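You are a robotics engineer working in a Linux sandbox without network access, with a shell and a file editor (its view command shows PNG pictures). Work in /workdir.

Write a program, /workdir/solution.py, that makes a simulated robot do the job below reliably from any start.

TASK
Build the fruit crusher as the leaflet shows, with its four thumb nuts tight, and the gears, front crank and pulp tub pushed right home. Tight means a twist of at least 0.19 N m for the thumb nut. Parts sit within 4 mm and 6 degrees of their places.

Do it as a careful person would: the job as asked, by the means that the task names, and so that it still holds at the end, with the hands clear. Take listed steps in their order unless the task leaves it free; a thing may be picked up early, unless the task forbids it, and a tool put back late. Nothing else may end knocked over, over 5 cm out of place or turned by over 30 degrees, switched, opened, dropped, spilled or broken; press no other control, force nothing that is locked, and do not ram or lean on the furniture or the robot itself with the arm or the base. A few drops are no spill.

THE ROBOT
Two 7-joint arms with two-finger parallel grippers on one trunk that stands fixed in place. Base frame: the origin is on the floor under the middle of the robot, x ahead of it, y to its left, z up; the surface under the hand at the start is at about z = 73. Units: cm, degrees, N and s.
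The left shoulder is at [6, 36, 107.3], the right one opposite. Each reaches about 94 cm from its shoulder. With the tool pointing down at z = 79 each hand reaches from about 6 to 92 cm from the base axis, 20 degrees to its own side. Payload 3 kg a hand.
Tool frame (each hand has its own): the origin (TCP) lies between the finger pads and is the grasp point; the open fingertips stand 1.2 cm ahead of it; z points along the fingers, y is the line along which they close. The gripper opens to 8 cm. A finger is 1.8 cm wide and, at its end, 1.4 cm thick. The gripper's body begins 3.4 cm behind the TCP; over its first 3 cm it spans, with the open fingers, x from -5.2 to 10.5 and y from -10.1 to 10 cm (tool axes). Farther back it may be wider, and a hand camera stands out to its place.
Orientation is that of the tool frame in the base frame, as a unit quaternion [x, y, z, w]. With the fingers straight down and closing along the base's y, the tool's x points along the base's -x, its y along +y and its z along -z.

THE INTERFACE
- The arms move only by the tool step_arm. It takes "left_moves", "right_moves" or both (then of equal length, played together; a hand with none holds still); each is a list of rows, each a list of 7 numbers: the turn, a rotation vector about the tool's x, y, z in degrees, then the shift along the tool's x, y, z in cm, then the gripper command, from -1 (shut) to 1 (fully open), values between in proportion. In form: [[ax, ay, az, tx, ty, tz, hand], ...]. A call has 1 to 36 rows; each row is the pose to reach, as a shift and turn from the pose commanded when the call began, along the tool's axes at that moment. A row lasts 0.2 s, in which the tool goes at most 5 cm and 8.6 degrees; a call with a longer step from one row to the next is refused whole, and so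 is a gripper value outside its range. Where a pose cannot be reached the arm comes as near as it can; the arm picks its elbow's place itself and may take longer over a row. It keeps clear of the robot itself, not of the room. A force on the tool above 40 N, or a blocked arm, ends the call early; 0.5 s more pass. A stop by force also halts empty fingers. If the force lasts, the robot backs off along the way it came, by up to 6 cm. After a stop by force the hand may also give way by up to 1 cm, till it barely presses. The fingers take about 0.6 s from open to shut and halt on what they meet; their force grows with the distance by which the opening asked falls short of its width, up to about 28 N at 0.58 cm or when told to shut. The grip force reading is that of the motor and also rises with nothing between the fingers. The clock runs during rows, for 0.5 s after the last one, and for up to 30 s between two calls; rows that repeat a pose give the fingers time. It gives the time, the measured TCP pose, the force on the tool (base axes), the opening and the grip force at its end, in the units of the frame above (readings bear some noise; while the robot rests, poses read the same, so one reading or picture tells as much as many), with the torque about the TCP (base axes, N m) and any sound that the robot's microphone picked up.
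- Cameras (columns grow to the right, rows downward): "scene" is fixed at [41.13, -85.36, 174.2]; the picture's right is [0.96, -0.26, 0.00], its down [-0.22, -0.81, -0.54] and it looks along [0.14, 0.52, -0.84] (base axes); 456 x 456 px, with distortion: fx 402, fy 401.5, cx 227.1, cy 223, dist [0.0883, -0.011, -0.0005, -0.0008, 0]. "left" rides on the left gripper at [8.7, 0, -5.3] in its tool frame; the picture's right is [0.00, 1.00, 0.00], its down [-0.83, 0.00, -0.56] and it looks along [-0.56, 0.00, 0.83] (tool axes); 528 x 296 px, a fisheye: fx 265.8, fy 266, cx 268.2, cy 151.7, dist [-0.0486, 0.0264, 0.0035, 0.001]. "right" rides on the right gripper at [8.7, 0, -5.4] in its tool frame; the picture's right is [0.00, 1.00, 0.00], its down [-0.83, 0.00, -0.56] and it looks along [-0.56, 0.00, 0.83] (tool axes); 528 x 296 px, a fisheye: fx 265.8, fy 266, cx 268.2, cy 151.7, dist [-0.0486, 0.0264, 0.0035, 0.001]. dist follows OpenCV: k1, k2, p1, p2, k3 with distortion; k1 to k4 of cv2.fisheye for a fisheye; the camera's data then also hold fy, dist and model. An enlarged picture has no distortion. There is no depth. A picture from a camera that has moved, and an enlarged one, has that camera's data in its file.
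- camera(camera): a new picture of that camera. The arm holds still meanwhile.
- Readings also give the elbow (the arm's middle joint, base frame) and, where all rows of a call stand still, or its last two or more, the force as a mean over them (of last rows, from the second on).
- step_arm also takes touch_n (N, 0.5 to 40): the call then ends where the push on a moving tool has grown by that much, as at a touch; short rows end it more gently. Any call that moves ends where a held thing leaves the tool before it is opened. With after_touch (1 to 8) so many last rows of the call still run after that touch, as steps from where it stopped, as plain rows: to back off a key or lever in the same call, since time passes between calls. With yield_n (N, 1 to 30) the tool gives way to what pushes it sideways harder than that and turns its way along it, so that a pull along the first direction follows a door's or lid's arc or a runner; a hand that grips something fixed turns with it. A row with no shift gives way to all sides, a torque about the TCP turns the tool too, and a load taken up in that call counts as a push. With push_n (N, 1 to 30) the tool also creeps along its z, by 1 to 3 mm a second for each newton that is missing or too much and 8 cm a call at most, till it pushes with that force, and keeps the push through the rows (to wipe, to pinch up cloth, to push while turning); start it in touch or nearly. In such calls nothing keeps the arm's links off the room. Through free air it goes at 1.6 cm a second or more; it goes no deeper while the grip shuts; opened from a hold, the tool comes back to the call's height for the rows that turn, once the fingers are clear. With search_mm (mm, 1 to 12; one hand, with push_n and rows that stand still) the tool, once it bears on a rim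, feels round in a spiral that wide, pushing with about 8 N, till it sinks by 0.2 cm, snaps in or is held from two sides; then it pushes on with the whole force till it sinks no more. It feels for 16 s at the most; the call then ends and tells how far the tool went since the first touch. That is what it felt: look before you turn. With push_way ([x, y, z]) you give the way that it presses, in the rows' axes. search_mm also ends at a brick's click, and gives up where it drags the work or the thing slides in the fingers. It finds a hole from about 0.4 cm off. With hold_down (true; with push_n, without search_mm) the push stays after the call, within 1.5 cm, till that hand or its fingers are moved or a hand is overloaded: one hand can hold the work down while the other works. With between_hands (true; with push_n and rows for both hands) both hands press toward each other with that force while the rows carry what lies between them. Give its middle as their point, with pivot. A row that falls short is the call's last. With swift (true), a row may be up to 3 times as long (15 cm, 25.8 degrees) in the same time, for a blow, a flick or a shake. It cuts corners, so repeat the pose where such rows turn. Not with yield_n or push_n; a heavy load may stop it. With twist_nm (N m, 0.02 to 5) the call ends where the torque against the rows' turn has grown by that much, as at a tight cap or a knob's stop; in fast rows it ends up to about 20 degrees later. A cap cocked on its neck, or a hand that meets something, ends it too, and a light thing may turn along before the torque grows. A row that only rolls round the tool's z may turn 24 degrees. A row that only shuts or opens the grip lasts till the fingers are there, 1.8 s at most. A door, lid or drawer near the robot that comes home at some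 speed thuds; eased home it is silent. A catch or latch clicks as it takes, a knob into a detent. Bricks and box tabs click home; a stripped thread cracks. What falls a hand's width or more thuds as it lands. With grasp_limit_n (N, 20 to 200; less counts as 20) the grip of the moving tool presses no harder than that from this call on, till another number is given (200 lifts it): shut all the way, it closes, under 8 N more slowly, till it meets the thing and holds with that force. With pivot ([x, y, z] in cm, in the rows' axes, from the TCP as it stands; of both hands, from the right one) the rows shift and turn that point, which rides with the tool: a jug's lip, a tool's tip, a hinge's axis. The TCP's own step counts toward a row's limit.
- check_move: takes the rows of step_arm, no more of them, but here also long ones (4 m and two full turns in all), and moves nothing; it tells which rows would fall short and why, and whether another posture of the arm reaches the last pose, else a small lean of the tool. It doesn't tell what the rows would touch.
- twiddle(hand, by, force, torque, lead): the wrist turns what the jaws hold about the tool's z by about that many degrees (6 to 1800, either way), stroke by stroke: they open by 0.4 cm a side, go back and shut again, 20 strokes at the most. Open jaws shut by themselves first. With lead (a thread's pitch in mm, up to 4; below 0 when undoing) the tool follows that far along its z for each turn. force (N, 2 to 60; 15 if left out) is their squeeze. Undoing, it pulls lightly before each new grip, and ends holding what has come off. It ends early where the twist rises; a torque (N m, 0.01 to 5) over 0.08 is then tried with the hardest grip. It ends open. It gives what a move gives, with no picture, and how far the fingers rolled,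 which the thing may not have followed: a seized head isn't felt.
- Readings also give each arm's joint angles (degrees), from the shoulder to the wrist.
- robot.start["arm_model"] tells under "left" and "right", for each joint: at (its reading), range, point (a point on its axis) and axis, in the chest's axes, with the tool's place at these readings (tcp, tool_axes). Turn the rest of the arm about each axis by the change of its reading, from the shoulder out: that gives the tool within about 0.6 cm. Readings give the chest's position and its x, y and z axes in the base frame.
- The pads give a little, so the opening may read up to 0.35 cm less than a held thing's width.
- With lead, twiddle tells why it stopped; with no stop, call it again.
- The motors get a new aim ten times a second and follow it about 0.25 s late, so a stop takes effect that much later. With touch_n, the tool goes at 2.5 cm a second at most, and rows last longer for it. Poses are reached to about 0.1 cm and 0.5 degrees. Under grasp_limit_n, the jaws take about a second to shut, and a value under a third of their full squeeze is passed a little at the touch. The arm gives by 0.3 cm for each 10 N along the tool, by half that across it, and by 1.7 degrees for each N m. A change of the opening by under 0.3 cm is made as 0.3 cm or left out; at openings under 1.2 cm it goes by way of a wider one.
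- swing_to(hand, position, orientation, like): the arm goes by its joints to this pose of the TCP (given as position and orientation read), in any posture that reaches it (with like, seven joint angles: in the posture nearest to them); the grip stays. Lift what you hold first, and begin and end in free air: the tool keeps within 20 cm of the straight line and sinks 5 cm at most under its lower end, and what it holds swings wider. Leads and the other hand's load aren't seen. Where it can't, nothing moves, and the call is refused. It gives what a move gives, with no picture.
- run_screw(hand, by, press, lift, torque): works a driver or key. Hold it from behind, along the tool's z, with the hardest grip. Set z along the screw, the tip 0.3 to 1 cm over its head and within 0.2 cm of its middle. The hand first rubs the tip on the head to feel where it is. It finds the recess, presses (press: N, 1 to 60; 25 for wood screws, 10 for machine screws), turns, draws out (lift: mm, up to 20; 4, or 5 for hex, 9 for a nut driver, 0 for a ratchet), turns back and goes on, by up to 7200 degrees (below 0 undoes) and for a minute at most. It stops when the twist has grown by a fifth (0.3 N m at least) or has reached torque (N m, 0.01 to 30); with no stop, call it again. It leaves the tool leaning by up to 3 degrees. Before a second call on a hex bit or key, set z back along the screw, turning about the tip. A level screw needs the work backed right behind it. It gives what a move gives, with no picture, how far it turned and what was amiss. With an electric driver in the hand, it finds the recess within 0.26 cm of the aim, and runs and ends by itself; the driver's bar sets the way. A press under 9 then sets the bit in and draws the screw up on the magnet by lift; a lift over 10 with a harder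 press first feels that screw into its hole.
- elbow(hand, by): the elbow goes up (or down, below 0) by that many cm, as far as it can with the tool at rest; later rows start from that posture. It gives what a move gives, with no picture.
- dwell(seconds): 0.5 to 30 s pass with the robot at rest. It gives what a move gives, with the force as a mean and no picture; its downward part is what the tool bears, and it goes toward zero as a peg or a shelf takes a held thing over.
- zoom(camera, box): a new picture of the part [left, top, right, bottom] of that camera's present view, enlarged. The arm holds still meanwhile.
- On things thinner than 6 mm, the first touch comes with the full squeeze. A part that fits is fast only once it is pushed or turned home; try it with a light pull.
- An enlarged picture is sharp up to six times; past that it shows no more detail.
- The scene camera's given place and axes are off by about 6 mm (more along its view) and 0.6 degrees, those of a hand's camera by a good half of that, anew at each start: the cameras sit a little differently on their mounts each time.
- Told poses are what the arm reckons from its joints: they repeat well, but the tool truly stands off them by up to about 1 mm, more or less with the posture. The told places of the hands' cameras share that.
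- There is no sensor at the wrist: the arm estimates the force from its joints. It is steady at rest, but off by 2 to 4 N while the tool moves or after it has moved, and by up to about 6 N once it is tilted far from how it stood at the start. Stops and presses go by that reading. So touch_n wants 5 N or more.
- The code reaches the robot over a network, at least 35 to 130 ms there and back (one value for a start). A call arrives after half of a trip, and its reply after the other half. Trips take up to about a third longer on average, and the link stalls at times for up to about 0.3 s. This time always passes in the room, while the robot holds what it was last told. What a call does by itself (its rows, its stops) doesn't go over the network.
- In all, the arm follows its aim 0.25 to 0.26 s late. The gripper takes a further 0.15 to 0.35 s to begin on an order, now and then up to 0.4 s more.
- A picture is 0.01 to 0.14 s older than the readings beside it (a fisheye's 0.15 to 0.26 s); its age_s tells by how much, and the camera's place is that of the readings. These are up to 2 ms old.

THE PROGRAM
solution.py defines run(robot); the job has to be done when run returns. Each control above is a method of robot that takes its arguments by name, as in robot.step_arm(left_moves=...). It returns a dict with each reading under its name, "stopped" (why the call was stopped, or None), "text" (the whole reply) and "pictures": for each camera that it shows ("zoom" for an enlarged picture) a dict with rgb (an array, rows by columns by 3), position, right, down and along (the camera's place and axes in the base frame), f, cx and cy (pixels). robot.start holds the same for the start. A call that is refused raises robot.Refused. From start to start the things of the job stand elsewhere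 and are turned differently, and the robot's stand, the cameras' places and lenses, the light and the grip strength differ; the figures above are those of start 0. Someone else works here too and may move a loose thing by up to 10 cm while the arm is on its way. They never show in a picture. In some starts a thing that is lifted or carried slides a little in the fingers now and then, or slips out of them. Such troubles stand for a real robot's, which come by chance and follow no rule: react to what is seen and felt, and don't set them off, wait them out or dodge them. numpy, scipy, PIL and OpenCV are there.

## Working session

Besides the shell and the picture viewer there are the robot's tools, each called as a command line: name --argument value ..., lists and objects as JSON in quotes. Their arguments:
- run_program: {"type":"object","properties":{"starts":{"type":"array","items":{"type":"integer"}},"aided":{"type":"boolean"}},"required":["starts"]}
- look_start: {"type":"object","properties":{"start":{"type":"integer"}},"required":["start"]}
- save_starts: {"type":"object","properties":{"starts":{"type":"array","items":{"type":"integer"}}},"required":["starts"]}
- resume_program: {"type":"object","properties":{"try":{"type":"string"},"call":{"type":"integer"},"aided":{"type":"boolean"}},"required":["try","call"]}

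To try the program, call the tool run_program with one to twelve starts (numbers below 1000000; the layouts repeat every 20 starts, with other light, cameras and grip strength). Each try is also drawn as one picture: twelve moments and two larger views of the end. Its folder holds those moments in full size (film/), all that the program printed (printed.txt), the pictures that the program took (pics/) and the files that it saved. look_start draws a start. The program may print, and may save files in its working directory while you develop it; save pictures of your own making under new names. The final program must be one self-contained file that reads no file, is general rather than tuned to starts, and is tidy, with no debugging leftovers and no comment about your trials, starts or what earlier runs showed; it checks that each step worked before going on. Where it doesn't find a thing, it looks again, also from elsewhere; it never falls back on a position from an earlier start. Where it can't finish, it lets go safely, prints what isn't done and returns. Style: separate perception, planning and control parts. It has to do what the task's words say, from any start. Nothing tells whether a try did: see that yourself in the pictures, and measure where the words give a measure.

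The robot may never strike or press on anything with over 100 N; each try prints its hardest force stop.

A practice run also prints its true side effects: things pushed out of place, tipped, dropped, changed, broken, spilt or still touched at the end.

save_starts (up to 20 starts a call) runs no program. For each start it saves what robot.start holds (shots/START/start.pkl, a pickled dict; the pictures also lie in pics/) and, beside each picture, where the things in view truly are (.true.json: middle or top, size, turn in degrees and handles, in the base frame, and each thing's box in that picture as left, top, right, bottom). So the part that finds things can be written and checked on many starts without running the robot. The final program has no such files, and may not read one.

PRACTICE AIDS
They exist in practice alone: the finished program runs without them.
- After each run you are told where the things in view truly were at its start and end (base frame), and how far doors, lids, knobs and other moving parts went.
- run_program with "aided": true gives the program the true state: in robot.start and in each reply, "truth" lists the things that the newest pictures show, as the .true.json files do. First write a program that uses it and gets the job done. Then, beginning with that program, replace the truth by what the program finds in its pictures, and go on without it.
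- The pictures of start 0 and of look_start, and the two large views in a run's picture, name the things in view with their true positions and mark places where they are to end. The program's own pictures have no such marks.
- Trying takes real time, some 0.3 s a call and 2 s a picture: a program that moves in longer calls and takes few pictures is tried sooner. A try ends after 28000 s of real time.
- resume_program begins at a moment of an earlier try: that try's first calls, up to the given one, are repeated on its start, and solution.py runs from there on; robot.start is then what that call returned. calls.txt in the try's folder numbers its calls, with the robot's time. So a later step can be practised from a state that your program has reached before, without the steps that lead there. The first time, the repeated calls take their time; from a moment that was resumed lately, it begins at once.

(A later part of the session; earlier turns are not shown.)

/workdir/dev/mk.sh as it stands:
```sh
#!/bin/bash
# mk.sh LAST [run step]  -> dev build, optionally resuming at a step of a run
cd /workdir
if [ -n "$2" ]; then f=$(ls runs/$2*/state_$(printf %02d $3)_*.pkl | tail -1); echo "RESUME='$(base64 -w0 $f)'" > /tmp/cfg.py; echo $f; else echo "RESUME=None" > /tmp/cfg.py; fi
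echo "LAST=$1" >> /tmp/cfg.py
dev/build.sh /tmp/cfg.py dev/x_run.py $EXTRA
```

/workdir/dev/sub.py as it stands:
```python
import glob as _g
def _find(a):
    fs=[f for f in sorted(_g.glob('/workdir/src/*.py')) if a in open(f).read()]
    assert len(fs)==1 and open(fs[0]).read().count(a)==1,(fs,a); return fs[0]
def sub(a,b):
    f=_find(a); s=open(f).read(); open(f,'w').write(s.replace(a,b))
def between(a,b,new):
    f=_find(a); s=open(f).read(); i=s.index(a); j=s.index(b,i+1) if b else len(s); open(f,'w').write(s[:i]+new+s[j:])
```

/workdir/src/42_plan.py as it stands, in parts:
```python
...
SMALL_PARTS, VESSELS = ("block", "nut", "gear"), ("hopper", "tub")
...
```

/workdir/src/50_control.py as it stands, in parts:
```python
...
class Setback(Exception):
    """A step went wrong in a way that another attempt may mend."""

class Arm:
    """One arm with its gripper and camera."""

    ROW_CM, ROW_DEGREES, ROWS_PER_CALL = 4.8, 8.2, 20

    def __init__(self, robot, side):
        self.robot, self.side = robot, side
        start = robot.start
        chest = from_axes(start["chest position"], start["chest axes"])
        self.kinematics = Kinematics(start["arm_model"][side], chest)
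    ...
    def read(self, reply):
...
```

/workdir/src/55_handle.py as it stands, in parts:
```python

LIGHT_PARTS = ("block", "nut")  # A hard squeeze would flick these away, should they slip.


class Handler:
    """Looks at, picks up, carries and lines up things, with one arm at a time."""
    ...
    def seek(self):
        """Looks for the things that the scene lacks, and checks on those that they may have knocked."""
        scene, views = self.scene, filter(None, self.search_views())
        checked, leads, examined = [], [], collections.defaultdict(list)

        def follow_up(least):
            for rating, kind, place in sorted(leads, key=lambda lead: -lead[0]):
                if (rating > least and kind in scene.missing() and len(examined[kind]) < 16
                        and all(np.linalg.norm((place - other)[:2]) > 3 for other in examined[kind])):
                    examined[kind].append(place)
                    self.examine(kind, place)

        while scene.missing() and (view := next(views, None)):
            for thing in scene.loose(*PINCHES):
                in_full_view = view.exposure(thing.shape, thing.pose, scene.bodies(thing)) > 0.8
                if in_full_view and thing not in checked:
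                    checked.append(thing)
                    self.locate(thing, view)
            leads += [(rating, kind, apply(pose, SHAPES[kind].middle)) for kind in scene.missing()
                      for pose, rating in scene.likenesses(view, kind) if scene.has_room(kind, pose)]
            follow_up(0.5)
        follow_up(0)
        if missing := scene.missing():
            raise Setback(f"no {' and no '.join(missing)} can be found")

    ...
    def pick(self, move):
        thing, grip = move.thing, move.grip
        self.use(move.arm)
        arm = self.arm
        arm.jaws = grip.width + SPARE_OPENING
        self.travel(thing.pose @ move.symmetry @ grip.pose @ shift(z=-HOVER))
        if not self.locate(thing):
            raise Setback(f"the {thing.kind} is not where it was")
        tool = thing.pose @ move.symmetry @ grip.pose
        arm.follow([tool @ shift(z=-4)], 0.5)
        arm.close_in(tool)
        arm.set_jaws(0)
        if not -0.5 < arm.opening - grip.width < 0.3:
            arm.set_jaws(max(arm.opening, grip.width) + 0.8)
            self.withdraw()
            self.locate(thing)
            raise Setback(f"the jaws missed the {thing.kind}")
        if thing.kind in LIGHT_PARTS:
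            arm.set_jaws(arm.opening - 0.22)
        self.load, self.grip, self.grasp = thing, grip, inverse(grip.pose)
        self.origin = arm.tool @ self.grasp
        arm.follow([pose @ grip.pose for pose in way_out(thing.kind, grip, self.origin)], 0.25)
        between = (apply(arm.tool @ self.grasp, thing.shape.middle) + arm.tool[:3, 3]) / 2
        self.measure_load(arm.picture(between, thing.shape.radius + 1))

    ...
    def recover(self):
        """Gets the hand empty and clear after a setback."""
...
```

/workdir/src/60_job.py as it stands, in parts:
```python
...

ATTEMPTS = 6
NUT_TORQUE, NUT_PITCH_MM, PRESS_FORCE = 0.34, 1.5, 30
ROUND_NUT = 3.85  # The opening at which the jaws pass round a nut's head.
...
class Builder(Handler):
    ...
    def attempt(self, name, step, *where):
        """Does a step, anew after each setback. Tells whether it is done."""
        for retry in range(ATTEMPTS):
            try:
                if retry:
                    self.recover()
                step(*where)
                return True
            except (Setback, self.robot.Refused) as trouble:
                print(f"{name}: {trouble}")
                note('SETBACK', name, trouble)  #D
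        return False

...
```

```bash
cd /workdir && python3 - <<'E'
exec(open('dev/sub.py').read())
sub('''LIGHT_PARTS = ("block", "nut")  # A hard squeeze would flick these away, should they slip.


''','')
sub('''        if thing.kind in LIGHT_PARTS:
''','''        if thing.kind in SMALL_PARTS:  # A hard squeeze would flick these away, should they slip.
''')
sub('''class Arm:
    """One arm with''','''class Missing(Setback):
    """A search of the whole table has not turned up a thing."""


class Arm:
    """One arm with''')
sub('''raise Setback(f"no {' and no '.join(missing)} can be found")''','''raise Missing(f"no {' and no '.join(missing)} can be found")''')
sub('''ATTEMPTS = 6
''','''ATTEMPTS, SEARCHES = 6, 2
''')
sub('''        for retry in range(ATTEMPTS):
            try:''','''        troubles = []
        while len(troubles) < ATTEMPTS and troubles.count(Missing) < SEARCHES:
            try:''')
sub('''                if retry:
                    self.recover()''','''                if troubles:
                    self.recover()''')
sub('''                print(f"{name}: {trouble}")
''','''                print(f"{name}: {trouble}")
                troubles.append(type(trouble))
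''')
E
head -5 src/55_handle.py; dev/mk.sh 18
```

```text
class Handler:
    """Looks at, picks up, carries and lines up things, with one arm at a time."""

2598 solution.py
```

run_program --starts '[251,252,250,256,257,258,259,260]' --aided false

```text
start 251: the program ran to its end; ended at 2778 s after 1022 calls; force stops 0; side effects: none; picture: runs/048_start251/film.png
truly, at the start (base frame, cm): bearing block middle [46.9, 18.8, 74.3], turned -132.0 degrees; bearing block middle [53.6, 41.0, 74.3], turned 71.0 degrees; bearing block middle [44.1, 40.3, 74.3], turned -112.0 degrees; bearing block middle [51.3, 31.2, 74.3], turned -122.0 degrees; fluted roller middle [59.9, -33.9, 76.6], turned -2.0 degrees; gear middle [44.2, -43.5, 77.1], turned -32.0 degrees; keeper bar middle [36.3, -10.5, 73.5], turned -2.0 degrees; fluted roller middle [68.2, -34.2, 76.6], turned 178.0 degrees; gear middle [41.4, -48.1, 77.1], turned -32.0 degrees; keeper bar middle [53.7, -20.2, 73.5], turned -88.0 degrees; crank middle [41.7, -31.3, 74.1], turned -1.0 degrees; hopper middle [62.9, 30.4, 76.9], turned 90.0 degrees; pulp tub middle [66.9, 13.7, 75.5], turned -88.0 degrees; thumb nut middle [39.7, 34.4, 74.6], turned -83.0 degrees; thumb nut middle [53.0, 15.1, 74.6], turned -126.0 degrees; thumb nut middle [38.8, 20.5, 74.6], turned 17.0 degrees
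truly, at the end (base frame, cm): bearing block middle [57.4, 0.6, 84.2], turned 90.0 degrees; bearing block middle [62.6, -10.6, 84.2], turned 90.0 degrees; bearing block middle [62.6, 0.6, 84.2], turned -90.0 degrees; bearing block middle [57.4, -10.7, 84.2], turned 90.0 degrees; fluted roller middle [62.7, -6.6, 84.5], turned 0.0 degrees; gear middle [62.6, -12.6, 84.5], turned 0.0 degrees; keeper bar middle [60.1, 0.5, 86.0], turned -90.0 degrees; fluted roller middle [57.4, -6.8, 84.5], turned 0.0 degrees; gear middle [17.8, -14.2, 7.5], turned -34.0 degrees; keeper bar middle [60.1, -10.6, 86.0], turned -90.0 degrees; crank middle [41.7, -31.3, 74.1], turned -1.0 degrees; hopper middle [62.9, 30.4, 76.9], turned 90.0 degrees; pulp tub middle [66.9, 13.7, 75.5], turned -88.0 degrees; thumb nut middle [68.5, 0.6, 88.1], turned -94.0 degrees; thumb nut middle [68.5, -10.6, 88.1], turned -137.0 degrees; thumb nut middle [51.5, 0.6, 88.1], turned 5.0 degrees
front gear: the part slipped out of the fingers
front gear: no gear can be found
front gear: no gear can be found
GAVE UP at 14 front gear

start 252: the program ran to its end; ended at 2252 s after 818 calls; force stops 0; side effects: none; picture: runs/048_start252/film.png
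truly, at the start (base frame, cm): bearing block middle [33.9, 26.7, 74.3], turned 3.0 degrees; bearing block middle [40.6, 38.3, 74.3], turned 12.0 degrees; bearing block middle [63.7, 2.9, 74.3], turned 171.0 degrees; bearing block middle [62.2, -9.2, 74.3], turned 88.0 degrees; fluted roller middle [42.8, -37.8, 76.6], turned 5.0 degrees; gear middle [30.0, -42.5, 77.1], turned 19.0 degrees; keeper bar middle [47.1, -21.1, 73.5], turned -93.0 degrees; fluted roller middle [51.2, -37.0, 76.6], turned -175.0 degrees; gear middle [31.7, -47.6, 77.1], turned 19.0 degrees; keeper bar middle [26.6, -3.5, 73.5], turned 7.0 degrees; crank middle [30.0, -24.8, 74.1], turned -15.0 degrees; hopper middle [54.7, 36.3, 76.9], turned -122.0 degrees; pulp tub middle [41.7, 14.4, 75.5], turned -66.0 degrees; thumb nut middle [34.7, 38.5, 74.6], turned -106.0 degrees; thumb nut middle [27.1, 27.8, 74.6], turned -147.0 degrees; thumb nut middle [26.5, 19.5, 74.6], turned -69.0 degrees
truly, at the end (base frame, cm): bearing block middle [47.6, 0.6, 84.2], turned 90.0 degrees; bearing block middle [42.4, -10.6, 84.2], turned 90.0 degrees; bearing block middle [42.4, 0.6, 84.2], turned 90.0 degrees; bearing block middle [47.6, -10.6, 84.2], turned 90.0 degrees; fluted roller middle [42.4, -6.6, 84.5], turned 180.0 degrees; gear middle [42.4, -12.6, 84.5], turned 180.0 degrees; keeper bar middle [45.0, -10.7, 86.0], turned -90.0 degrees; fluted roller middle [47.6, -6.6, 84.5], turned 0.0 degrees; keeper bar middle [45.0, 0.6, 86.0], turned -90.0 degrees; crank middle [42.4, -17.2, 81.0], turned -92.0 degrees; hopper middle [45.1, -5.1, 91.4], turned -90.0 degrees; pulp tub middle [43.4, -5.0, 77.1], turned -90.0 degrees; thumb nut middle [53.5, 0.6, 88.1], turned -113.0 degrees; thumb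 nut middle [36.5, 0.6, 88.1], turned -61.0 degrees; thumb nut middle [36.5, -10.6, 88.1], turned 84.0 degrees; thumb nut middle [53.5, -10.6, 88.1], turned -179.0 degrees
rear right thumb nut: the part slipped out of the fingers
front right thumb nut: the nut doesn't sit in the hand as it should
front right thumb nut: the nut is not where it was
BUILT

start 250: the program ran to its end; ended at 1922 s after 665 calls; force stops 0; side effects: none; picture: runs/048_start250/film.png
truly, at the start (base frame, cm): bearing block middle [45.8, 46.9, 74.3], turned 55.0 degrees; bearing block middle [51.2, 28.9, 74.3], turned 49.0 degrees; bearing block middle [44.4, 31.7, 74.3], turned -9.0 degrees; bearing block middle [38.2, 10.9, 74.3], turned 81.0 degrees; fluted roller middle [52.5, -34.7, 76.6], turned 8.0 degrees; gear middle [37.3, -40.6, 77.1], turned -2.0 degrees; keeper bar middle [34.4, -11.7, 73.5], turned -1.0 degrees; fluted roller middle [60.8, -33.5, 76.6], turned -172.0 degrees; gear middle [37.2, -46.0, 77.1], turned -2.0 degrees; keeper bar middle [40.5, -7.8, 73.5], turned -166.0 degrees; crank middle [40.4, -28.6, 74.1], turned -17.0 degrees; hopper middle [67.7, 35.2, 76.9], turned -120.0 degrees; pulp tub middle [53.6, 17.6, 75.5], turned -96.0 degrees; thumb nut middle [32.7, 37.1, 74.6], turned -94.0 degrees; thumb nut middle [38.4, 29.0, 74.6], turned -21.0 degrees; thumb nut middle [41.4, 23.8, 74.6], turned -146.0 degrees
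truly, at the end (base frame, cm): bearing block middle [57.6, 0.6, 84.2], turned 90.0 degrees; bearing block middle [57.6, -10.6, 84.2], turned 90.0 degrees; bearing block middle [52.4, 0.6, 84.2], turned -90.0 degrees; bearing block middle [52.4, -10.6, 84.2], turned 90.0 degrees; fluted roller middle [52.4, -6.6, 84.5], turned 180.0 degrees; gear middle [57.6, -12.6, 84.5], turned 0.0 degrees; keeper bar middle [55.0, 0.6, 86.0], turned -90.0 degrees; fluted roller middle [57.6, -6.6, 84.5], turned 0.0 degrees; gear middle [52.3, -12.6, 84.5], turned 180.0 degrees; keeper bar middle [55.0, -10.5, 86.0], turned 90.0 degrees; crank middle [52.4, -17.2, 81.0], turned 34.0 degrees; hopper middle [55.0, -5.0, 91.4], turned -90.0 degrees; pulp tub middle [53.4, -5.0, 77.1], turned -90.0 degrees; thumb nut middle [63.5, 0.6, 88.1], turned -107.0 degrees; thumb nut middle [46.5, 0.6, 88.1], turned -31.0 degrees; thumb nut middle [63.5, -10.6, 88.1], turned 132.0 degrees
right keeper bar: something is in the hand's way
BUILT

start 256: the program ran to its end; ended at 1971 s after 695 calls; force stops 0; side effects: none; picture: runs/048_start256/film.png
truly, at the start (base frame, cm): bearing block middle [52.4, 36.2, 74.3], turned -61.0 degrees; bearing block middle [44.0, 10.6, 74.3], turned 78.0 degrees; bearing block middle [83.3, 11.5, 74.3], turned -74.0 degrees; bearing block middle [74.8, 4.6, 74.3], turned 177.0 degrees; fluted roller middle [57.4, -31.6, 76.6], turned -4.0 degrees; gear middle [41.9, -42.2, 77.1], turned 36.0 degrees; keeper bar middle [38.8, -0.3, 73.5], turned 5.0 degrees; fluted roller middle [65.8, -32.3, 76.6], turned 176.0 degrees; gear middle [45.1, -46.6, 77.1], turned 36.0 degrees; keeper bar middle [43.7, -7.4, 73.5], turned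 -2.0 degrees; crank middle [46.6, -25.5, 74.1], turned 15.0 degrees; hopper middle [69.8, 39.5, 76.9], turned -19.0 degrees; pulp tub middle [61.7, 18.2, 75.5], turned -89.0 degrees; thumb nut middle [37.6, 33.5, 74.6], turned 17.0 degrees; thumb nut middle [48.8, 22.2, 74.6], turned -55.0 degrees; thumb nut middle [53.1, 8.7, 74.6], turned -105.0 degrees
truly, at the end (base frame, cm): bearing block middle [62.6, 0.6, 84.2], turned -90.0 degrees; bearing block middle [57.4, 0.6, 84.2], turned 90.0 degrees; bearing block middle [62.6, -10.6, 84.2], turned -90.0 degrees; bearing block middle [57.4, -10.6, 84.2], turned 90.0 degrees; fluted roller middle [62.6, -6.6, 84.5], turned 0.0 degrees; gear middle [62.6, -12.6, 84.5], turned 0.0 degrees; keeper bar middle [60.0, 0.6, 86.0], turned 89.0 degrees; fluted roller middle [57.4, -6.6, 84.5], turned 180.0 degrees; gear middle [57.4, -12.6, 84.6], turned 180.0 degrees; keeper bar middle [60.1, -10.6, 86.0], turned -90.0 degrees; crank middle [57.2, -17.3, 81.1], turned -171.0 degrees; hopper middle [60.0, -5.1, 91.4], turned -90.0 degrees; pulp tub middle [58.4, -5.2, 77.1], turned -90.0 degrees; thumb nut middle [68.5, 0.6, 88.1], turned 12.0 degrees; thumb nut middle [51.5, -10.6, 88.1], turned -29.0 degrees; thumb nut middle [68.5, -10.6, 88.1], turned -115.0 degrees
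front left thumb nut: the jaws missed the nut
BUILT

start 257: the program ran to its end; ended at 2420 s after 847 calls; force stops 0; side effects: none; picture: runs/048_start257/film.png
truly, at the start (base frame, cm): bearing block middle [65.4, 14.9, 74.3], turned 103.0 degrees; bearing block middle [76.0, 13.7, 74.3], turned -37.0 degrees; bearing block middle [61.7, -14.3, 74.3], turned -71.0 degrees; bearing block middle [69.5, 26.8, 74.3], turned -63.0 degrees; fluted roller middle [76.4, -47.6, 76.6], turned 13.0 degrees; gear middle [62.4, -52.0, 77.1], turned -7.0 degrees; keeper bar middle [79.8, -29.5, 73.5], turned -90.0 degrees; fluted roller middle [84.6, -45.8, 76.6], turned -168.0 degrees; gear middle [61.7, -57.3, 77.1], turned -7.0 degrees; keeper bar middle [55.5, -12.0, 73.5], turned 10.0 degrees; crank middle [62.4, -38.3, 74.1], turned -37.0 degrees; hopper middle [90.2, 21.7, 76.9], turned -61.0 degrees; pulp tub middle [71.0, 3.2, 75.5], turned -103.0 degrees; thumb nut middle [59.7, 22.6, 74.6], turned -92.0 degrees; thumb nut middle [55.2, 17.2, 74.6], turned -89.0 degrees; thumb nut middle [68.3, 21.1, 74.6], turned -120.0 degrees
truly, at the end (base frame, cm): bearing block middle [77.6, -9.4, 84.2], turned 90.0 degrees; bearing block middle [77.6, -20.6, 84.2], turned -90.0 degrees; bearing block middle [72.4, -20.6, 84.2], turned -90.0 degrees; bearing block middle [72.4, -9.4, 84.2], turned -90.0 degrees; fluted roller middle [77.5, -16.6, 84.5], turned 0.0 degrees; gear middle [77.6, -22.6, 84.5], turned 0.0 degrees; keeper bar middle [75.1, -20.6, 86.0], turned 90.0 degrees; fluted roller middle [72.4, -16.6, 84.5], turned 180.0 degrees; gear middle [72.4, -22.6, 84.5], turned 180.0 degrees; keeper bar middle [75.0, -9.4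, 86.0], turned -90.0 degrees; crank middle [72.3, -27.2, 81.0], turned 176.0 degrees; hopper middle [75.0, -15.0, 91.4], turned -90.0 degrees; pulp tub middle [73.4, -15.0, 77.1], turned -90.0 degrees; thumb nut middle [83.5, -9.4, 88.1], turned -100.0 degrees; thumb nut middle [66.5, -9.4, 88.1], turned -113.0 degrees; thumb nut middle [66.5, -20.6, 88.1], turned 129.0 degrees
front left thumb nut: the jaws missed the nut
BUILT

start 258: the program ran to its end; ended at 2234 s after 749 calls; force stops 0; side effects: none; picture: runs/048_start258/film.png
truly, at the start (base frame, cm): bearing block middle [23.3, 20.0, 74.3], turned -57.0 degrees; bearing block middle [41.3, 20.3, 74.3], turned -174.0 degrees; bearing block middle [60.1, -13.1, 74.3], turned -67.0 degrees; fluted roller middle [45.0, -51.4, 76.6], turned -18.0 degrees; gear middle [25.7, -59.2, 77.1], turned 1.0 degrees; keeper bar middle [24.3, -22.6, 73.5], turned 5.0 degrees; fluted roller middle [52.9, -54.0, 76.6], turned 162.0 degrees; gear middle [25.8, -64.6, 77.1], turned 1.0 degrees; keeper bar middle [29.8, -26.3, 73.5], turned -1.0 degrees; crank middle [31.4, -46.4, 74.1], turned -13.0 degrees; hopper middle [54.5, 18.8, 76.9], turned -13.0 degrees; pulp tub middle [48.9, -3.0, 75.5], turned -72.0 degrees; thumb nut middle [34.4, 13.0, 74.6], turned -64.0 degrees; thumb nut middle [25.8, 9.5, 74.6], turned -88.0 degrees; thumb nut middle [32.7, -9.2, 74.6], turned -85.0 degrees; thumb nut middle [35.1, 4.1, 74.6], turned 166.0 degrees
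truly, at the end (base frame, cm): bearing block middle [47.6, -19.4, 84.2], turned 90.0 degrees; bearing block middle [42.4, -19.4, 84.2], turned -90.0 degrees; bearing block middle [42.4, -30.6, 84.2], turned -90.0 degrees; bearing block middle [47.6, -30.6, 84.2], turned -90.0 degrees; fluted roller middle [47.6, -26.6, 84.5], turned 0.0 degrees; gear middle [42.4, -32.6, 84.5], turned 0.0 degrees; keeper bar middle [44.9, -19.4, 86.0], turned 90.0 degrees; fluted roller middle [42.4, -26.6, 84.5], turned 0.0 degrees; gear middle [47.6, -32.6, 84.5], turned 0.0 degrees; keeper bar middle [45.0, -30.6, 86.0], turned -90.0 degrees; crank middle [46.6, -36.0, 74.9], turned -44.0 degrees; hopper middle [54.5, 18.8, 76.9], turned -13.0 degrees; pulp tub middle [48.9, -3.0, 75.5], turned -72.0 degrees; thumb nut middle [53.5, -19.4, 88.1], turned -77.0 degrees; thumb nut middle [36.5, -30.6, 88.1], turned 128.0 degrees; thumb nut middle [53.5, -30.6, 88.1], turned -149.0 degrees
front left thumb nut: the jaws missed the nut
crank: the crank is not on the frame
crank: no crank can be brought to its place
crank: no crank can be brought to its place
crank: no crank can be brought to its place
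crank: no crank can be brought to its place
crank: no crank can be brought to its place
GAVE UP at 15 crank

start 259: the program ran to its end; ended at 1934 s after 665 calls; force stops 0; side effects: none; picture: runs/048_start259/film.png
truly, at the start (base frame, cm): bearing block middle [46.8, 20.8, 74.3], turned 124.0 degrees; bearing block middle [62.9, 1.8, 74.3], turned 132.0 degrees; bearing block middle [53.4, -11.6, 74.3], turned 165.0 degrees; bearing block middle [65.0, 8.2, 74.3], turned -127.0 degrees; fluted roller middle [64.9, -58.7, 76.6], turned -11.0 degrees; gear middle [47.2, -58.2, 77.1], turned -10.0 degrees; keeper bar middle [43.7, -26.9, 73.5], turned -6.0 degrees; fluted roller middle [73.1, -60.3, 76.6], turned 169.0 degrees; gear middle [46.2, -63.5, 77.1], turned -10.0 degrees; keeper bar middle [48.8, -19.8, 73.5], turned 3.0 degrees; crank middle [46.4, -43.6, 74.1], turned 15.0 degrees; hopper middle [81.6, 12.2, 76.9], turned -102.0 degrees; pulp tub middle [73.1, -8.8, 75.5], turned -102.0 degrees; thumb nut middle [54.4, 12.7, 74.6], turned -78.0 degrees; thumb nut middle [47.9, 13.8, 74.6], turned -81.0 degrees; thumb nut middle [54.7, 4.4, 74.6], turned -73.0 degrees
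truly, at the end (base frame, cm): bearing block middle [67.6, -19.4, 84.2], turned 90.0 degrees; bearing block middle [67.6, -30.6, 84.2], turned 90.0 degrees; bearing block middle [62.4, -30.6, 84.2], turned 90.0 degrees; bearing block middle [62.4, -19.4, 84.2], turned -90.0 degrees; fluted roller middle [67.6, -26.6, 84.5], turned 0.0 degrees; gear middle [67.6, -32.6, 84.5], turned 0.0 degrees; keeper bar middle [65.0, -19.3, 86.0], turned -90.0 degrees; fluted roller middle [62.4, -26.6, 84.5], turned 179.0 degrees; gear middle [62.3, -32.6, 84.5], turned 180.0 degrees; keeper bar middle [65.0, -30.7, 86.0], turned -90.0 degrees; crank middle [62.3, -37.3, 81.1], turned -44.0 degrees; hopper middle [65.0, -25.0, 91.4], turned -90.0 degrees; pulp tub middle [63.4, -24.9, 77.1], turned -90.0 degrees; thumb nut middle [56.5, -19.4, 88.1], turned -103.0 degrees; thumb nut middle [73.5, -19.4, 88.1], turned -90.0 degrees; thumb nut middle [73.5, -30.6, 88.1], turned -78.0 degrees
front right bearing block: something is in the hand's way
front right bearing block: the block is not where it was
BUILT

start 260: the program ran to its end; ended at 2055 s after 700 calls; force stops 0; side effects: none; picture: runs/048_start260/film.png
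truly, at the start (base frame, cm): bearing block middle [42.2, 27.6, 74.3], turned 67.0 degrees; bearing block middle [51.3, 22.9, 74.3], turned -176.0 degrees; bearing block middle [47.3, -6.3, 74.3], turned 145.0 degrees; bearing block middle [74.0, -0.1, 74.3], turned 179.0 degrees; fluted roller middle [58.4, -55.7, 76.6], turned -1.0 degrees; gear middle [45.8, -59.0, 77.1], turned 3.0 degrees; keeper bar middle [35.3, 8.6, 73.5], turned -177.0 degrees; fluted roller middle [66.7, -55.8, 76.6], turned 179.0 degrees; gear middle [46.1, -64.4, 77.1], turned 3.0 degrees; keeper bar middle [42.0, -20.6, 73.5], turned -21.0 degrees; crank middle [46.1, -41.6, 74.1], turned 19.0 degrees; hopper middle [75.1, 26.7, 76.9], turned 54.0 degrees; pulp tub middle [61.3, -0.1, 75.5], turned -124.0 degrees; thumb nut middle [40.5, 19.7, 74.6], turned -157.0 degrees; thumb nut middle [46.3, 17.7, 74.6], turned -70.0 degrees; thumb nut middle [42.2, 7.2, 74.6], turned -112.0 degrees
truly, at the end (base frame, cm): bearing block middle [62.5, -14.4, 84.2], turned 90.0 degrees; bearing block middle [57.4, -14.4, 84.2], turned -90.0 degrees; bearing block middle [62.6, -25.6, 84.2], turned -90.0 degrees; bearing block middle [57.4, -25.6, 84.2], turned -90.0 degrees; fluted roller middle [57.4, -21.6, 84.5], turned 180.0 degrees; gear middle [62.5, -27.6, 84.5], turned 0.0 degrees; keeper bar middle [60.0, -14.4, 86.0], turned -90.0 degrees; fluted roller middle [62.6, -21.6, 84.5], turned 0.0 degrees; gear middle [57.4, -27.6, 84.5], turned 180.0 degrees; keeper bar middle [60.1, -25.6, 86.0], turned 90.0 degrees; crank middle [57.5, -32.2, 81.0], turned 4.0 degrees; hopper middle [60.1, -20.1, 91.4], turned 90.0 degrees; pulp tub middle [58.4, -20.0, 77.1], turned -90.0 degrees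; thumb nut middle [68.5, -14.4, 88.1], turned 83.0 degrees; thumb nut middle [51.5, -14.4, 88.1], turned -91.0 degrees; thumb nut middle [51.5, -25.6, 88.1], turned -144.0 degrees
rear right thumb nut: the nut is not where it was
BUILT
```

```bash
cd /workdir; f() { sed 's/ M \[[^]]*\]//; s/  \. //' | cut -c1-260; }; sed -n '/===== 14/,$p' runs/048_start251/log.txt | head -36 | f
```

```text
[523 1626s] ===== 14 front gear
[524 1627s] step_arm r 7 [ 7.47 19.33 28.66 -2.28  1.75 -1.5  -0.55]  p [ 61.09 -16.92  94.77] F [ 1.3 -1.  -0.6] w 1.85 g 0.1 j [ -5  14  24 122  -4  41 -39] 
[525 1627s] dwell r 0  {'seconds': 0.5} p [ 61.09 -16.96  94.77] F [ 1.3 -1.1 -0.6] w 1.85 g 0.1 j [ -5  14  24 122  -3  41 -39] 
[526 1628s] zoom r 
[526 1628s] shaft [ 0.02  0.13  0.11  0.04 -7.93  0.05] 0.886
[527 1629s] step_arm r 4 [ 0.15 -0.01 -0.2   2.7   4.48 -0.18 -0.55]  p [ 55.79 -17.06  94.71] F [ 0.3 -0.9  0.1] w 1.85 g 0.0 j [ -5   6  26 133   1  38 -41] 
[528 1630s] dwell r 0  {'seconds': 0.5} p [ 55.81 -17.07  94.71] F [ 0.4 -0.9  0.1] w 1.85 g 0.1 j [ -5   6  26 132   1  38 -41] 
[529 1630s] zoom r 
[529 1631s] shaft [-0.02  0.01  0.04 -0.04 -7.88  0.05] 0.897
[529 1631s] action Move right gear [ 41.31 -48.17  77.12] 8.283 direct
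[530 1632s] step_arm r 14 [ -4.1    3.83 -88.2   34.77  -2.8    4.96  -0.35]  p [ 41.22 -48.17  86.78] F [ 0.3 -1.2  0.2] w 2.57 g 0.0 j [ -24   -5    5  161    1   24 -168] 
[531 1633s] dwell r 0  {'seconds': 0.5} p [ 41.24 -48.16  86.77] F [ 0.3 -1.2  0.2] w 2.57 g 0.0 j [ -24   -4    5  161    1   24 -168] 
[532 1634s] zoom r 
[532 1634s] locate gear [ 0.03 -0.01 -0.04 -0.22 -0.15 -0.08] 0.889
[533 1635s] step_arm r 5 [ 0.09  0.46 -0.19  0.1  -0.06  3.62 -0.35]  p [ 41.33 -48.16  83.17] F [ 0.  -0.9 -0.1] w 2.57 g 0.2 j [ -24    3    5  161   -2   16 -166] 
[534 1636s] step_arm r 11 [ 0.08 -0.01 -0.08  0.   -0.01  4.02 -0.35] {'touch_n': 10} p [ 41.41 -48.21  79.15] F [ 0.1 -0.5  1.2] w 2.57 g 0.1 j [ -24   12    4  159   -4    8 -165] 
[535 1637s] step_arm r 1 [ 0.  0.  0.  0.  0.  0. -1.]  p [ 41.41 -48.21  79.15] F [ 0.2 -0.6  1.1] w 1.35 g 23.3 j [ -24   12    4  159   -4    8 -165] 
[536 1637s] step_arm r 1 [ 0.    0.    0.    0.    0.    0.   -0.72]  p [ 41.41 -48.21  79.15] F [ 0.3 -0.5  1.2] w 1.35 g 22.5 j [ -24   12    4  159   -4    8 -165] 
[537 1640s] step_arm r 7 [-0.   -0.    0.    0.02 -0.02 -5.   -0.72]  p [ 41.4  -48.19  84.1 ] F [-0.3 -0.9 -1.1] w 1.35 g 23.2 j [ -26    1    7  161    0   18 -168] 
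[538 1641s] dwell r 0  {'seconds': 0.5} p [ 41.4  -48.2   84.09] F [-0.3 -0.9 -1.2] w 1.35 g 22.8 j [ -26    1    7  161    0   18 -168] 
[539 1642s] zoom r 
[539 1642s] load gear [-0.05 -0.01 -0.02 -0.35 -0.31  0.26] 0.881
[540 1645s] step_arm r 17 [ -1.61  -6.97 -31.28  -2.11 -35.14  -8.54  -0.72]  p [ 56.8  -25.1   89.08] F [ 0.9 -1.  -0.8] w 1.09 g 0.0 j [  -8   14   20  130   -4   42 -159] stopped in row 12 (right hand): the held thing left the tool; the commanded pose is no
[540 1645s]     T heard: thud | stopped in row 12 (right hand): the held thing left the tool; the commanded pose is now the measured one
[540 1645s] SETBACK front gear the part slipped out of the fingers
[541 1646s] dwell r 0  {'seconds': 1} p [ 56.79 -25.09  89.1 ] F [ 1.8 -0.8  0.1] w 1.09 g 0.0 j [  -8   14   20  130   -4   42 -159] 
[541 1646s]     T heard: thud
[542 1647s] step_arm r 1 [ 0.  0.  0.  0.  0.  0. -1.]  p [ 56.79 -25.09  89.1 ] F [ 1.8 -0.8  0.2] w 0.0 g 18.4 j [  -8   14   20  130   -4   42 -159] 
[543 1650s] step_arm r 17 [  9.64   0.56 113.02   2.81  -8.58  -5.83  -1.  ]  p [ 61.11 -16.96  94.68] F [-0.8 -1.6 -0.4] w 0.0 g 18.4 j [  8  13  10 122   2  41 -43] 
[544 1651s] dwell r 0  {'seconds': 0.5} p [ 61.1  -16.97  94.68] F [-0.9 -1.6 -0.5] w 0.0 g 17.9 j [  8  13  10 122   2  41 -43] 
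[545 1652s] zoom r 
[545 1652s] shaft [ 0.04  0.09  0.06 -0.01 -7.9   0.  ] 0.883
[546 1654s] step_arm r 4 [ 0.    0.04 -0.04  2.63  4.52 -0.29 -1.  ]  p [ 55.77 -16.97  94.82] F [ 1.5 -0.8 -0.8] w 0.0 g 18.7 j [  9   6  11 132   3  38 -42] 
[547 1654s] dwell r 0  {'seconds': 0.5} p [ 55.79 -16.98  94.81] F [ 1.5 -0.9 -0.9] w 0.0 g 18.3 j [  9   6  11 132   3  38 -42] 
[548 1655s] zoom r 
[548 1655s] shaft [-0.03 -0.05  0.04 -0.01 -7.8   0.03] 0.888
```

```bash
cd /workdir && f() { sed 's/  \. //' | cut -c1-260; }; sed -n '/===== 15/,$p' runs/048_start258/log.txt | grep -av 'dwell\|zoom' | head -62 | f
```

```text
[609 1850s] ===== 15 crank
[610 1851s] step_arm r 7 [ 7.9  19.32 28.72 -2.2   1.65 -1.4  -0.55]  p [ 40.79 -37.07  94.73] F [ 0.2 -1.5 -1.2] M [ 0.12  0.02 -0.23] w 1.87 g 0.1 j [-21 -26  21 164  21  39 -79] 
[612 1852s] shaft [ 0.03  0.09  0.06  0.19 -7.8  -0.08] 0.938
[612 1858s] action Move right crank [ 31.43 -46.33  74.06] 3.171 DETOUR
[613 1862s] step_arm r 13 [-6.4  17.44 73.6  11.63  0.84 11.93 -0.56]  p [ 34.89 -45.74  81.75] F [ 0.9 -1.8 -1. ] M [ 0.09  0.08 -0.14] w 1.87 g 0.2 j [-50   1  31 163  -4  31  -1] 
[614 1863s] elbow r 0  {'by': 30} p [ 34.9  -45.74  81.77] F [ 0.8 -1.7 -1. ] M [ 0.08  0.07 -0.13] w 1.87 g 0.1 j [-50   1  31 163  -4  31  -1] 
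[614 1863s]     T right hand out of reach, approached as far as the arm can: row 1
[616 1864s] locate crank [-0.05 -0.04  0.03  0.02 -0.06  0.03] 0.78
[617 1865s] step_arm r 4 [-0.11  0.04 -0.15  0.06 -0.08  3.47 -0.56]  p [ 33.85 -45.55  78.47] F [ 1.5 -1.9 -0.3] M [ 0.31  0.1  -0.16] w 1.87 g 0.1 j [-49   9  27 163 -16  24   6] 
[618 1867s] step_arm r 11 [-0.11  0.04 -0.15 -0.12 -0.02  4.01 -0.56] {'touch_n': 10} p [ 33.05 -45.42  74.55] F [ 0.  -1.6 -0.8] M [ 0.28 -0.12  0.01] w 1.87 g 0.0 j [-43  18  16 162 -30  18  16] 
[619 1868s] step_arm r 1 [ 0.  0.  0.  0.  0.  0. -1.]  p [ 33.03 -45.42  74.56] F [ 1.1 -1.7  0. ] M [ 0.41  0.04 -0.08] w 0.51 g 40.7 j [-43  18  17 162 -29  18  15] 
[620 1870s] step_arm r 7 [ 0.    0.   -0.    1.31  0.01 -4.83 -1.  ]  p [ 32.99 -45.41  79.58] F [ 0.4 -1.5 -2. ] M [ 0.34  0.08 -0.3 ] w 0.51 g 41.5 j [-50   5  29 165 -10  26   2] 
[622 1872s] load crank [ 0.13  0.    0.04 -0.03 -0.16  0.04] 0.838
[623 1876s] step_arm r 13 [  2.16  -2.07   1.32   2.07  16.1  -14.96  -1.  ]  p [ 38.48 -30.15  94.58] F [ 0.1 -3.1 -0.9] M [ 0.3  -0.16 -0.11] w 0.51 g 40.6 j [-34 -26  45 156  24  59   4] 
[624 1879s] step_arm r 13 [-1.99  1.99 -0.85 15.42 23.15  2.73 -1.  ]  p [28.81 -3.98 94.54] F [ 0.  -3.  -1.1] M [ 0.39  0.04 -0.11] w 0.51 g 41.3 j [-15 -25  65 148  42  60  32] 
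[625 1883s] step_arm r 20 [ 0.19  0.1  -0.47 -1.95 -0.03  7.69 -1.  ] {'touch_n': 14} p [28.66 -3.99 86.63] F [ 1.1 -2.4 -1.3] M [ 0.23  0.11 -0.2 ] w 0.51 g 40.9 j [-43 -10  97 151  39  41  34] 
[626 1884s] elbow r 0  {'by': 30} p [28.64 -4.02 86.59] F [-0.1 -1.5 -1.3] M [ 0.11 -0.1  -0.15] w 0.51 g 41.1 j [-52  -3 105 152  29  37  41] 
[626 1884s]     T right hand out of reach, approached as far as the arm can: row 1
[627 1891s] step_arm r 30 [-0.03  0.01  0.2  -3.17  0.05 11.55 -1.  ] {'touch_n': 10} p [28.76 -4.01 74.94] F [ 0.4 -1.9 -1.1] M [ 0.19  0.07 -0.14] w 0.51 g 41.6 j [-77 -33 136 144  70  40  10] stopped in row 30 (right hand): the force on the tool changed by 
[627 1891s]     T stopped in row 30 (right hand): the force on the tool changed by as much as was asked; the commanded pose now lies on the row's line, as far along as the tool got
[628 1892s] step_arm r 1 [ 0.    0.    0.    0.    0.    0.   -0.66]  p [28.76 -4.   74.94] F [ 0.6 -2.3 -1.3] M [ 0.22  0.08 -0.14] w 1.4 g 0.0 j [-77 -33 136 144  70  39  11] 
[629 1893s] step_arm r 8 [ 0.    0.    0.   -0.   -0.   -7.5  -0.66]  p [30.63 -4.46 82.16] F [-0.1 -2.1 -1.8] M [ 0.19 -0.15 -0.21] w 1.4 g 0.0 j [-68 -21 121 147  52  41  22] 
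[631 1895s] locate crank [ 0.04 -0.08 -0.07 -0.19 -0.05  0.64] 0.848
[631 1895s] action Move right crank [27.09 -4.99 74.08] 2.324 direct
[632 1897s] step_arm r 14 [-21.34   0.65  16.96 -20.84 -30.05 -21.25  -0.66]  p [ 48.76 -39.48  97.36] F [-0.7 -1.2 -1.2] M [ 0.15  0.05 -0.22] w 1.4 g 0.0 j [-112   31  101  141  -10   57   33] 
[633 1898s] step_arm r 14 [ 11.12 -21.75  26.69  10.54 -40.94 -24.04  -0.66]  p [ 19.85 -75.85 111.64] F [ 0.2 -1.6 -1. ] M [ 0.02  0.05 -0.08] w 1.4 g 0.1 j [-159   77  122  130  -59  104   39] 
[634 1899s] elbow r 0  {'by': 30} p [ 19.99 -75.87 111.63] F [-0.1 -1.  -0.7] M [-0.02  0.04 -0.19] w 1.4 g 0.1 j [-163   71  121  131  -55   99   36] 
[634 1899s]     T right hand out of reach, approached as far as the arm can: row 1
[635 1901s] swing_to r 0  {'position': [19.99, -75.87, 111.63], 'orientation': [0.5011937488331245, 0.8653345164484084, -0.0010003867242178134, 0.0], 'like': [-70.62445826519105, -23.754478398799336, -3.933612591243488e-05, 136.49888632416886, -0.0980994228032
[636 1903s] step_arm r 15 [  0.68   0.07 -75.71  21.31  46.45  16.49  -0.15]  p [ 49.69 -34.28  95.04] F [-0.2 -1.9 -0.7] M [-0.02 -0.08 -0.13] w 3.39 g 0.0 j [-29  -9  32 147   6  41 -18] 
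[637 1904s] step_arm r 14 [  0.25  -0.46 -61.78  15.51  38.46  12.97  -0.15]  p [24.32 -1.53 81.84] F [-0.6 -1.6  0.3] M [ 0.01 -0.15  0.02] w 3.39 g 0.2 j [  7  13  48 156 -32  19   8] 
[638 1905s] elbow r 0  {'by': 30} p [24.34 -1.55 81.84] F [ 0.3 -2.2 -0.9] M [ 0.1  -0.03 -0.03] w 3.39 g 0.1 j [ 25  10  33 157 -19  17  -2] 
[638 1905s]     T right hand out of reach, approached as far as the arm can: row 1
[640 1906s] locate crank [ 0.01 -0.01  0.02  0.09 -0.16 -0.11] 0.684
[641 1907s] step_arm r 4 [ 0.14 -0.23 -0.05  0.03  0.05  3.35 -0.15]  p [24.31 -1.65 78.5 ] F [ 0.2 -0.5 -0.4] M [-0.06 -0.07  0.01] w 3.39 g 0.0 j [ 33  17  22 155 -33  12   9] 
[642 1908s] step_arm r 11 [-0.24  0.06 -0.06 -0.05  0.07  4.   -0.15] {'touch_n': 10} p [24.29 -1.58 74.51] F [-0.1  0.4  0.3] M [-0.14  0.    0.19] w 3.39 g 0.1 j [ 43  24  10 151 -43   7  18] 
[643 1909s] step_arm r 1 [ 0.  0.  0.  0.  0.  0. -1.]  p [24.28 -1.58 74.49] F [0.  0.8 0.4] M [-0.14  0.09  0.09] w 2.07 g 41.3 j [ 42  24  11 151 -42   7  17] 
[644 1911s] step_arm r 7 [ 0.    0.    0.    0.04 -0.   -5.   -1.  ]  p [24.26 -1.56 79.46] F [ 0.6 -1.2 -1.8] M [0.12 0.   0.  ] w 2.07 g 41.2 j [ 30  15  26 155 -29  14   6] 
[646 1913s] load crank [ 0.02  0.01  0.    0.24 -0.56  0.26] 0.669
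[647 1915s] step_arm r 12 [  2.5   -0.04  -5.07   8.82 -14.27 -14.91  -1.  ]  p [ 36.22 -13.19  94.42] F [-0.8 -0.8 -2. ] M [ 0.07  0.12 -0.04] w 2.07 g 41.0 j [ 15 -19  24 159  10  37 -51] 
[648 1918s] step_arm r 12 [ 4.91 -0.49 -7.81 23.53 -9.32  0.57 -1.  ]  p [ 42.38 -37.74  94.49] F [-0.6 -0.2 -0.5] M [ 0.04  0.2  -0.15] w 2.07 g 41.4 j [ -2 -23  -1 166  -1  29 -92] 
[649 1921s] step_arm r 21 [ 0.09 -0.04  0.35 -0.09  1.07  7.94 -1.  ] {'touch_n': 14} p [ 42.36 -37.76  86.48] F [-0.5 -2.  -0.5] M [0.24 0.03 0.  ] w 2.07 g 41.3 j [ -2  -6  -1 167  -2  11 -92] 
[651 1923s] load crank [-0.28 -0.02  0.32 -1.91  2.22  2.41] 0.704
[651 1923s] frame [ 0.02 -0.02 -0.05 -0.1  -0.23  0.19] 0.668
[651 1923s] line up [-0.07 -0.32 -1.26  2.43 -2.45  2.85]
[652 1925s] step_arm r 4 [ 2.48 -2.77 -2.49  0.31  0.24  1.25 -1.  ] {'touch_n': 10} p [ 42.34 -38.04  85.23] F [-0.8 -0.1 -1.3] M [ 0.06  0.08 -0.21] w 2.07 g 40.4 j [   8   -3   -8  168   20    6 -112] 
[654 1927s] load crank [-0.29 -0.03  0.34 -1.84  2.4   2.51] 0.696
[654 1927s] frame [ 0.01 -0.05 -0.05 -0.08 -0.26  0.22] 0.602
[654 1927s] line up [-0.04 -0.05  0.    0.12 -0.07  0.14]
[655 1928s] step_arm r 4 [ 0.07 -0.14 -0.12 -0.75  0.01  0.02 -1.  ] {'touch_n': 9} p [ 42.22 -37.32  85.17] F [-0.2 -1.5 -2.1] M [ 0.26  0.08 -0.12] w 2.07 g 40.3 j [   8   -3   -7  168   20    5 -111] 
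[655 1928s] slide [-0.06 -0.01 -0.07 -0.14  0.07 -0.12] 
[656 1931s] step_arm r 9 [ 0.07 -0.14 -0.12 -0.85 -0.1  -0.03 -1.  ] {'touch_n': 9} p [ 42.31 -36.5   85.24] F [-1.1 -2.7 -3.1] M [ 0.18 -0.15 -0.04] w 2.07 g 41.3 j [   9   -3   -6  168   21    5 -111] 
[656 1931s] slide [ 0.04 -0.03 -0.    0.11 -0.33 -0.14] 
[657 1938s] step_arm r 19 [-0.34  0.09 -0.13 -1.33 -0.02  0.05 -1.  ] {'touch_n': 30} p [ 42.29 -35.72  85.33] F [ -0.6 -20.6   1. ] M [-0.13 -0.23 -0.09] w 2.11 g 40.5 j [   8   -3   -5  168   18    4 -106] 
[658 1940s] step_arm r 1 [ 0.5   0.1   0.44  0.55 -0.01 -0.11 -1.  ]  p [ 42.29 -35.72  85.39] F [-0.3 -1.1 -2.3] M [ 0.02 -0.19 -0.06] w 2.11 g 41.1 j [   8   -3   -5  168   17    5 -106] 
[658 1940s] slide [ 0.06 -0.56  0.14 -0.07 -0.33 -0.46] 
[659 1941s] step_arm r 1 [ 0.    0.    0.    0.    0.    0.   -0.25]  p [ 42.29 -35.72  85.4 ] F [-0.4 -1.2 -1.6] M [ 0.   -0.22 -0.07] w 3.0 g 0.0 j [   8   -3   -5  168   17    5 -106] 
[659 1941s]     T heard: thud
[660 1942s] step_arm r 8 [ 0.    0.    0.    0.   -0.   -7.5  -0.25]  p [ 40.95 -35.97  92.75] F [ 0.5 -1.5 -2.1] M [ 0.45 -0.13 -0.05] w 3.0 g 0.0 j [  1 -23  -1 171   6  22 -97] 
[662 1944s] frame [-0.03  0.01 -0.15  0.27 -0.08  0.03] 0.599
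[662 1944s] inspect crank [-2.51 -8.56 11.47 -0.53 10.45  0.47] 0.157
[663 1946s] step_arm r 10 [-16.83  24.76  43.37   1.54  -2.81  -3.26  -0.25]  p [ 43.2  -37.56  96.48] F [ 0.6 -1.2 -2.3] M [ 0.02  0.13 -0.34] w 3.0 g 0.2 j [-14 -14  17 148 -12  60 -38] 
```

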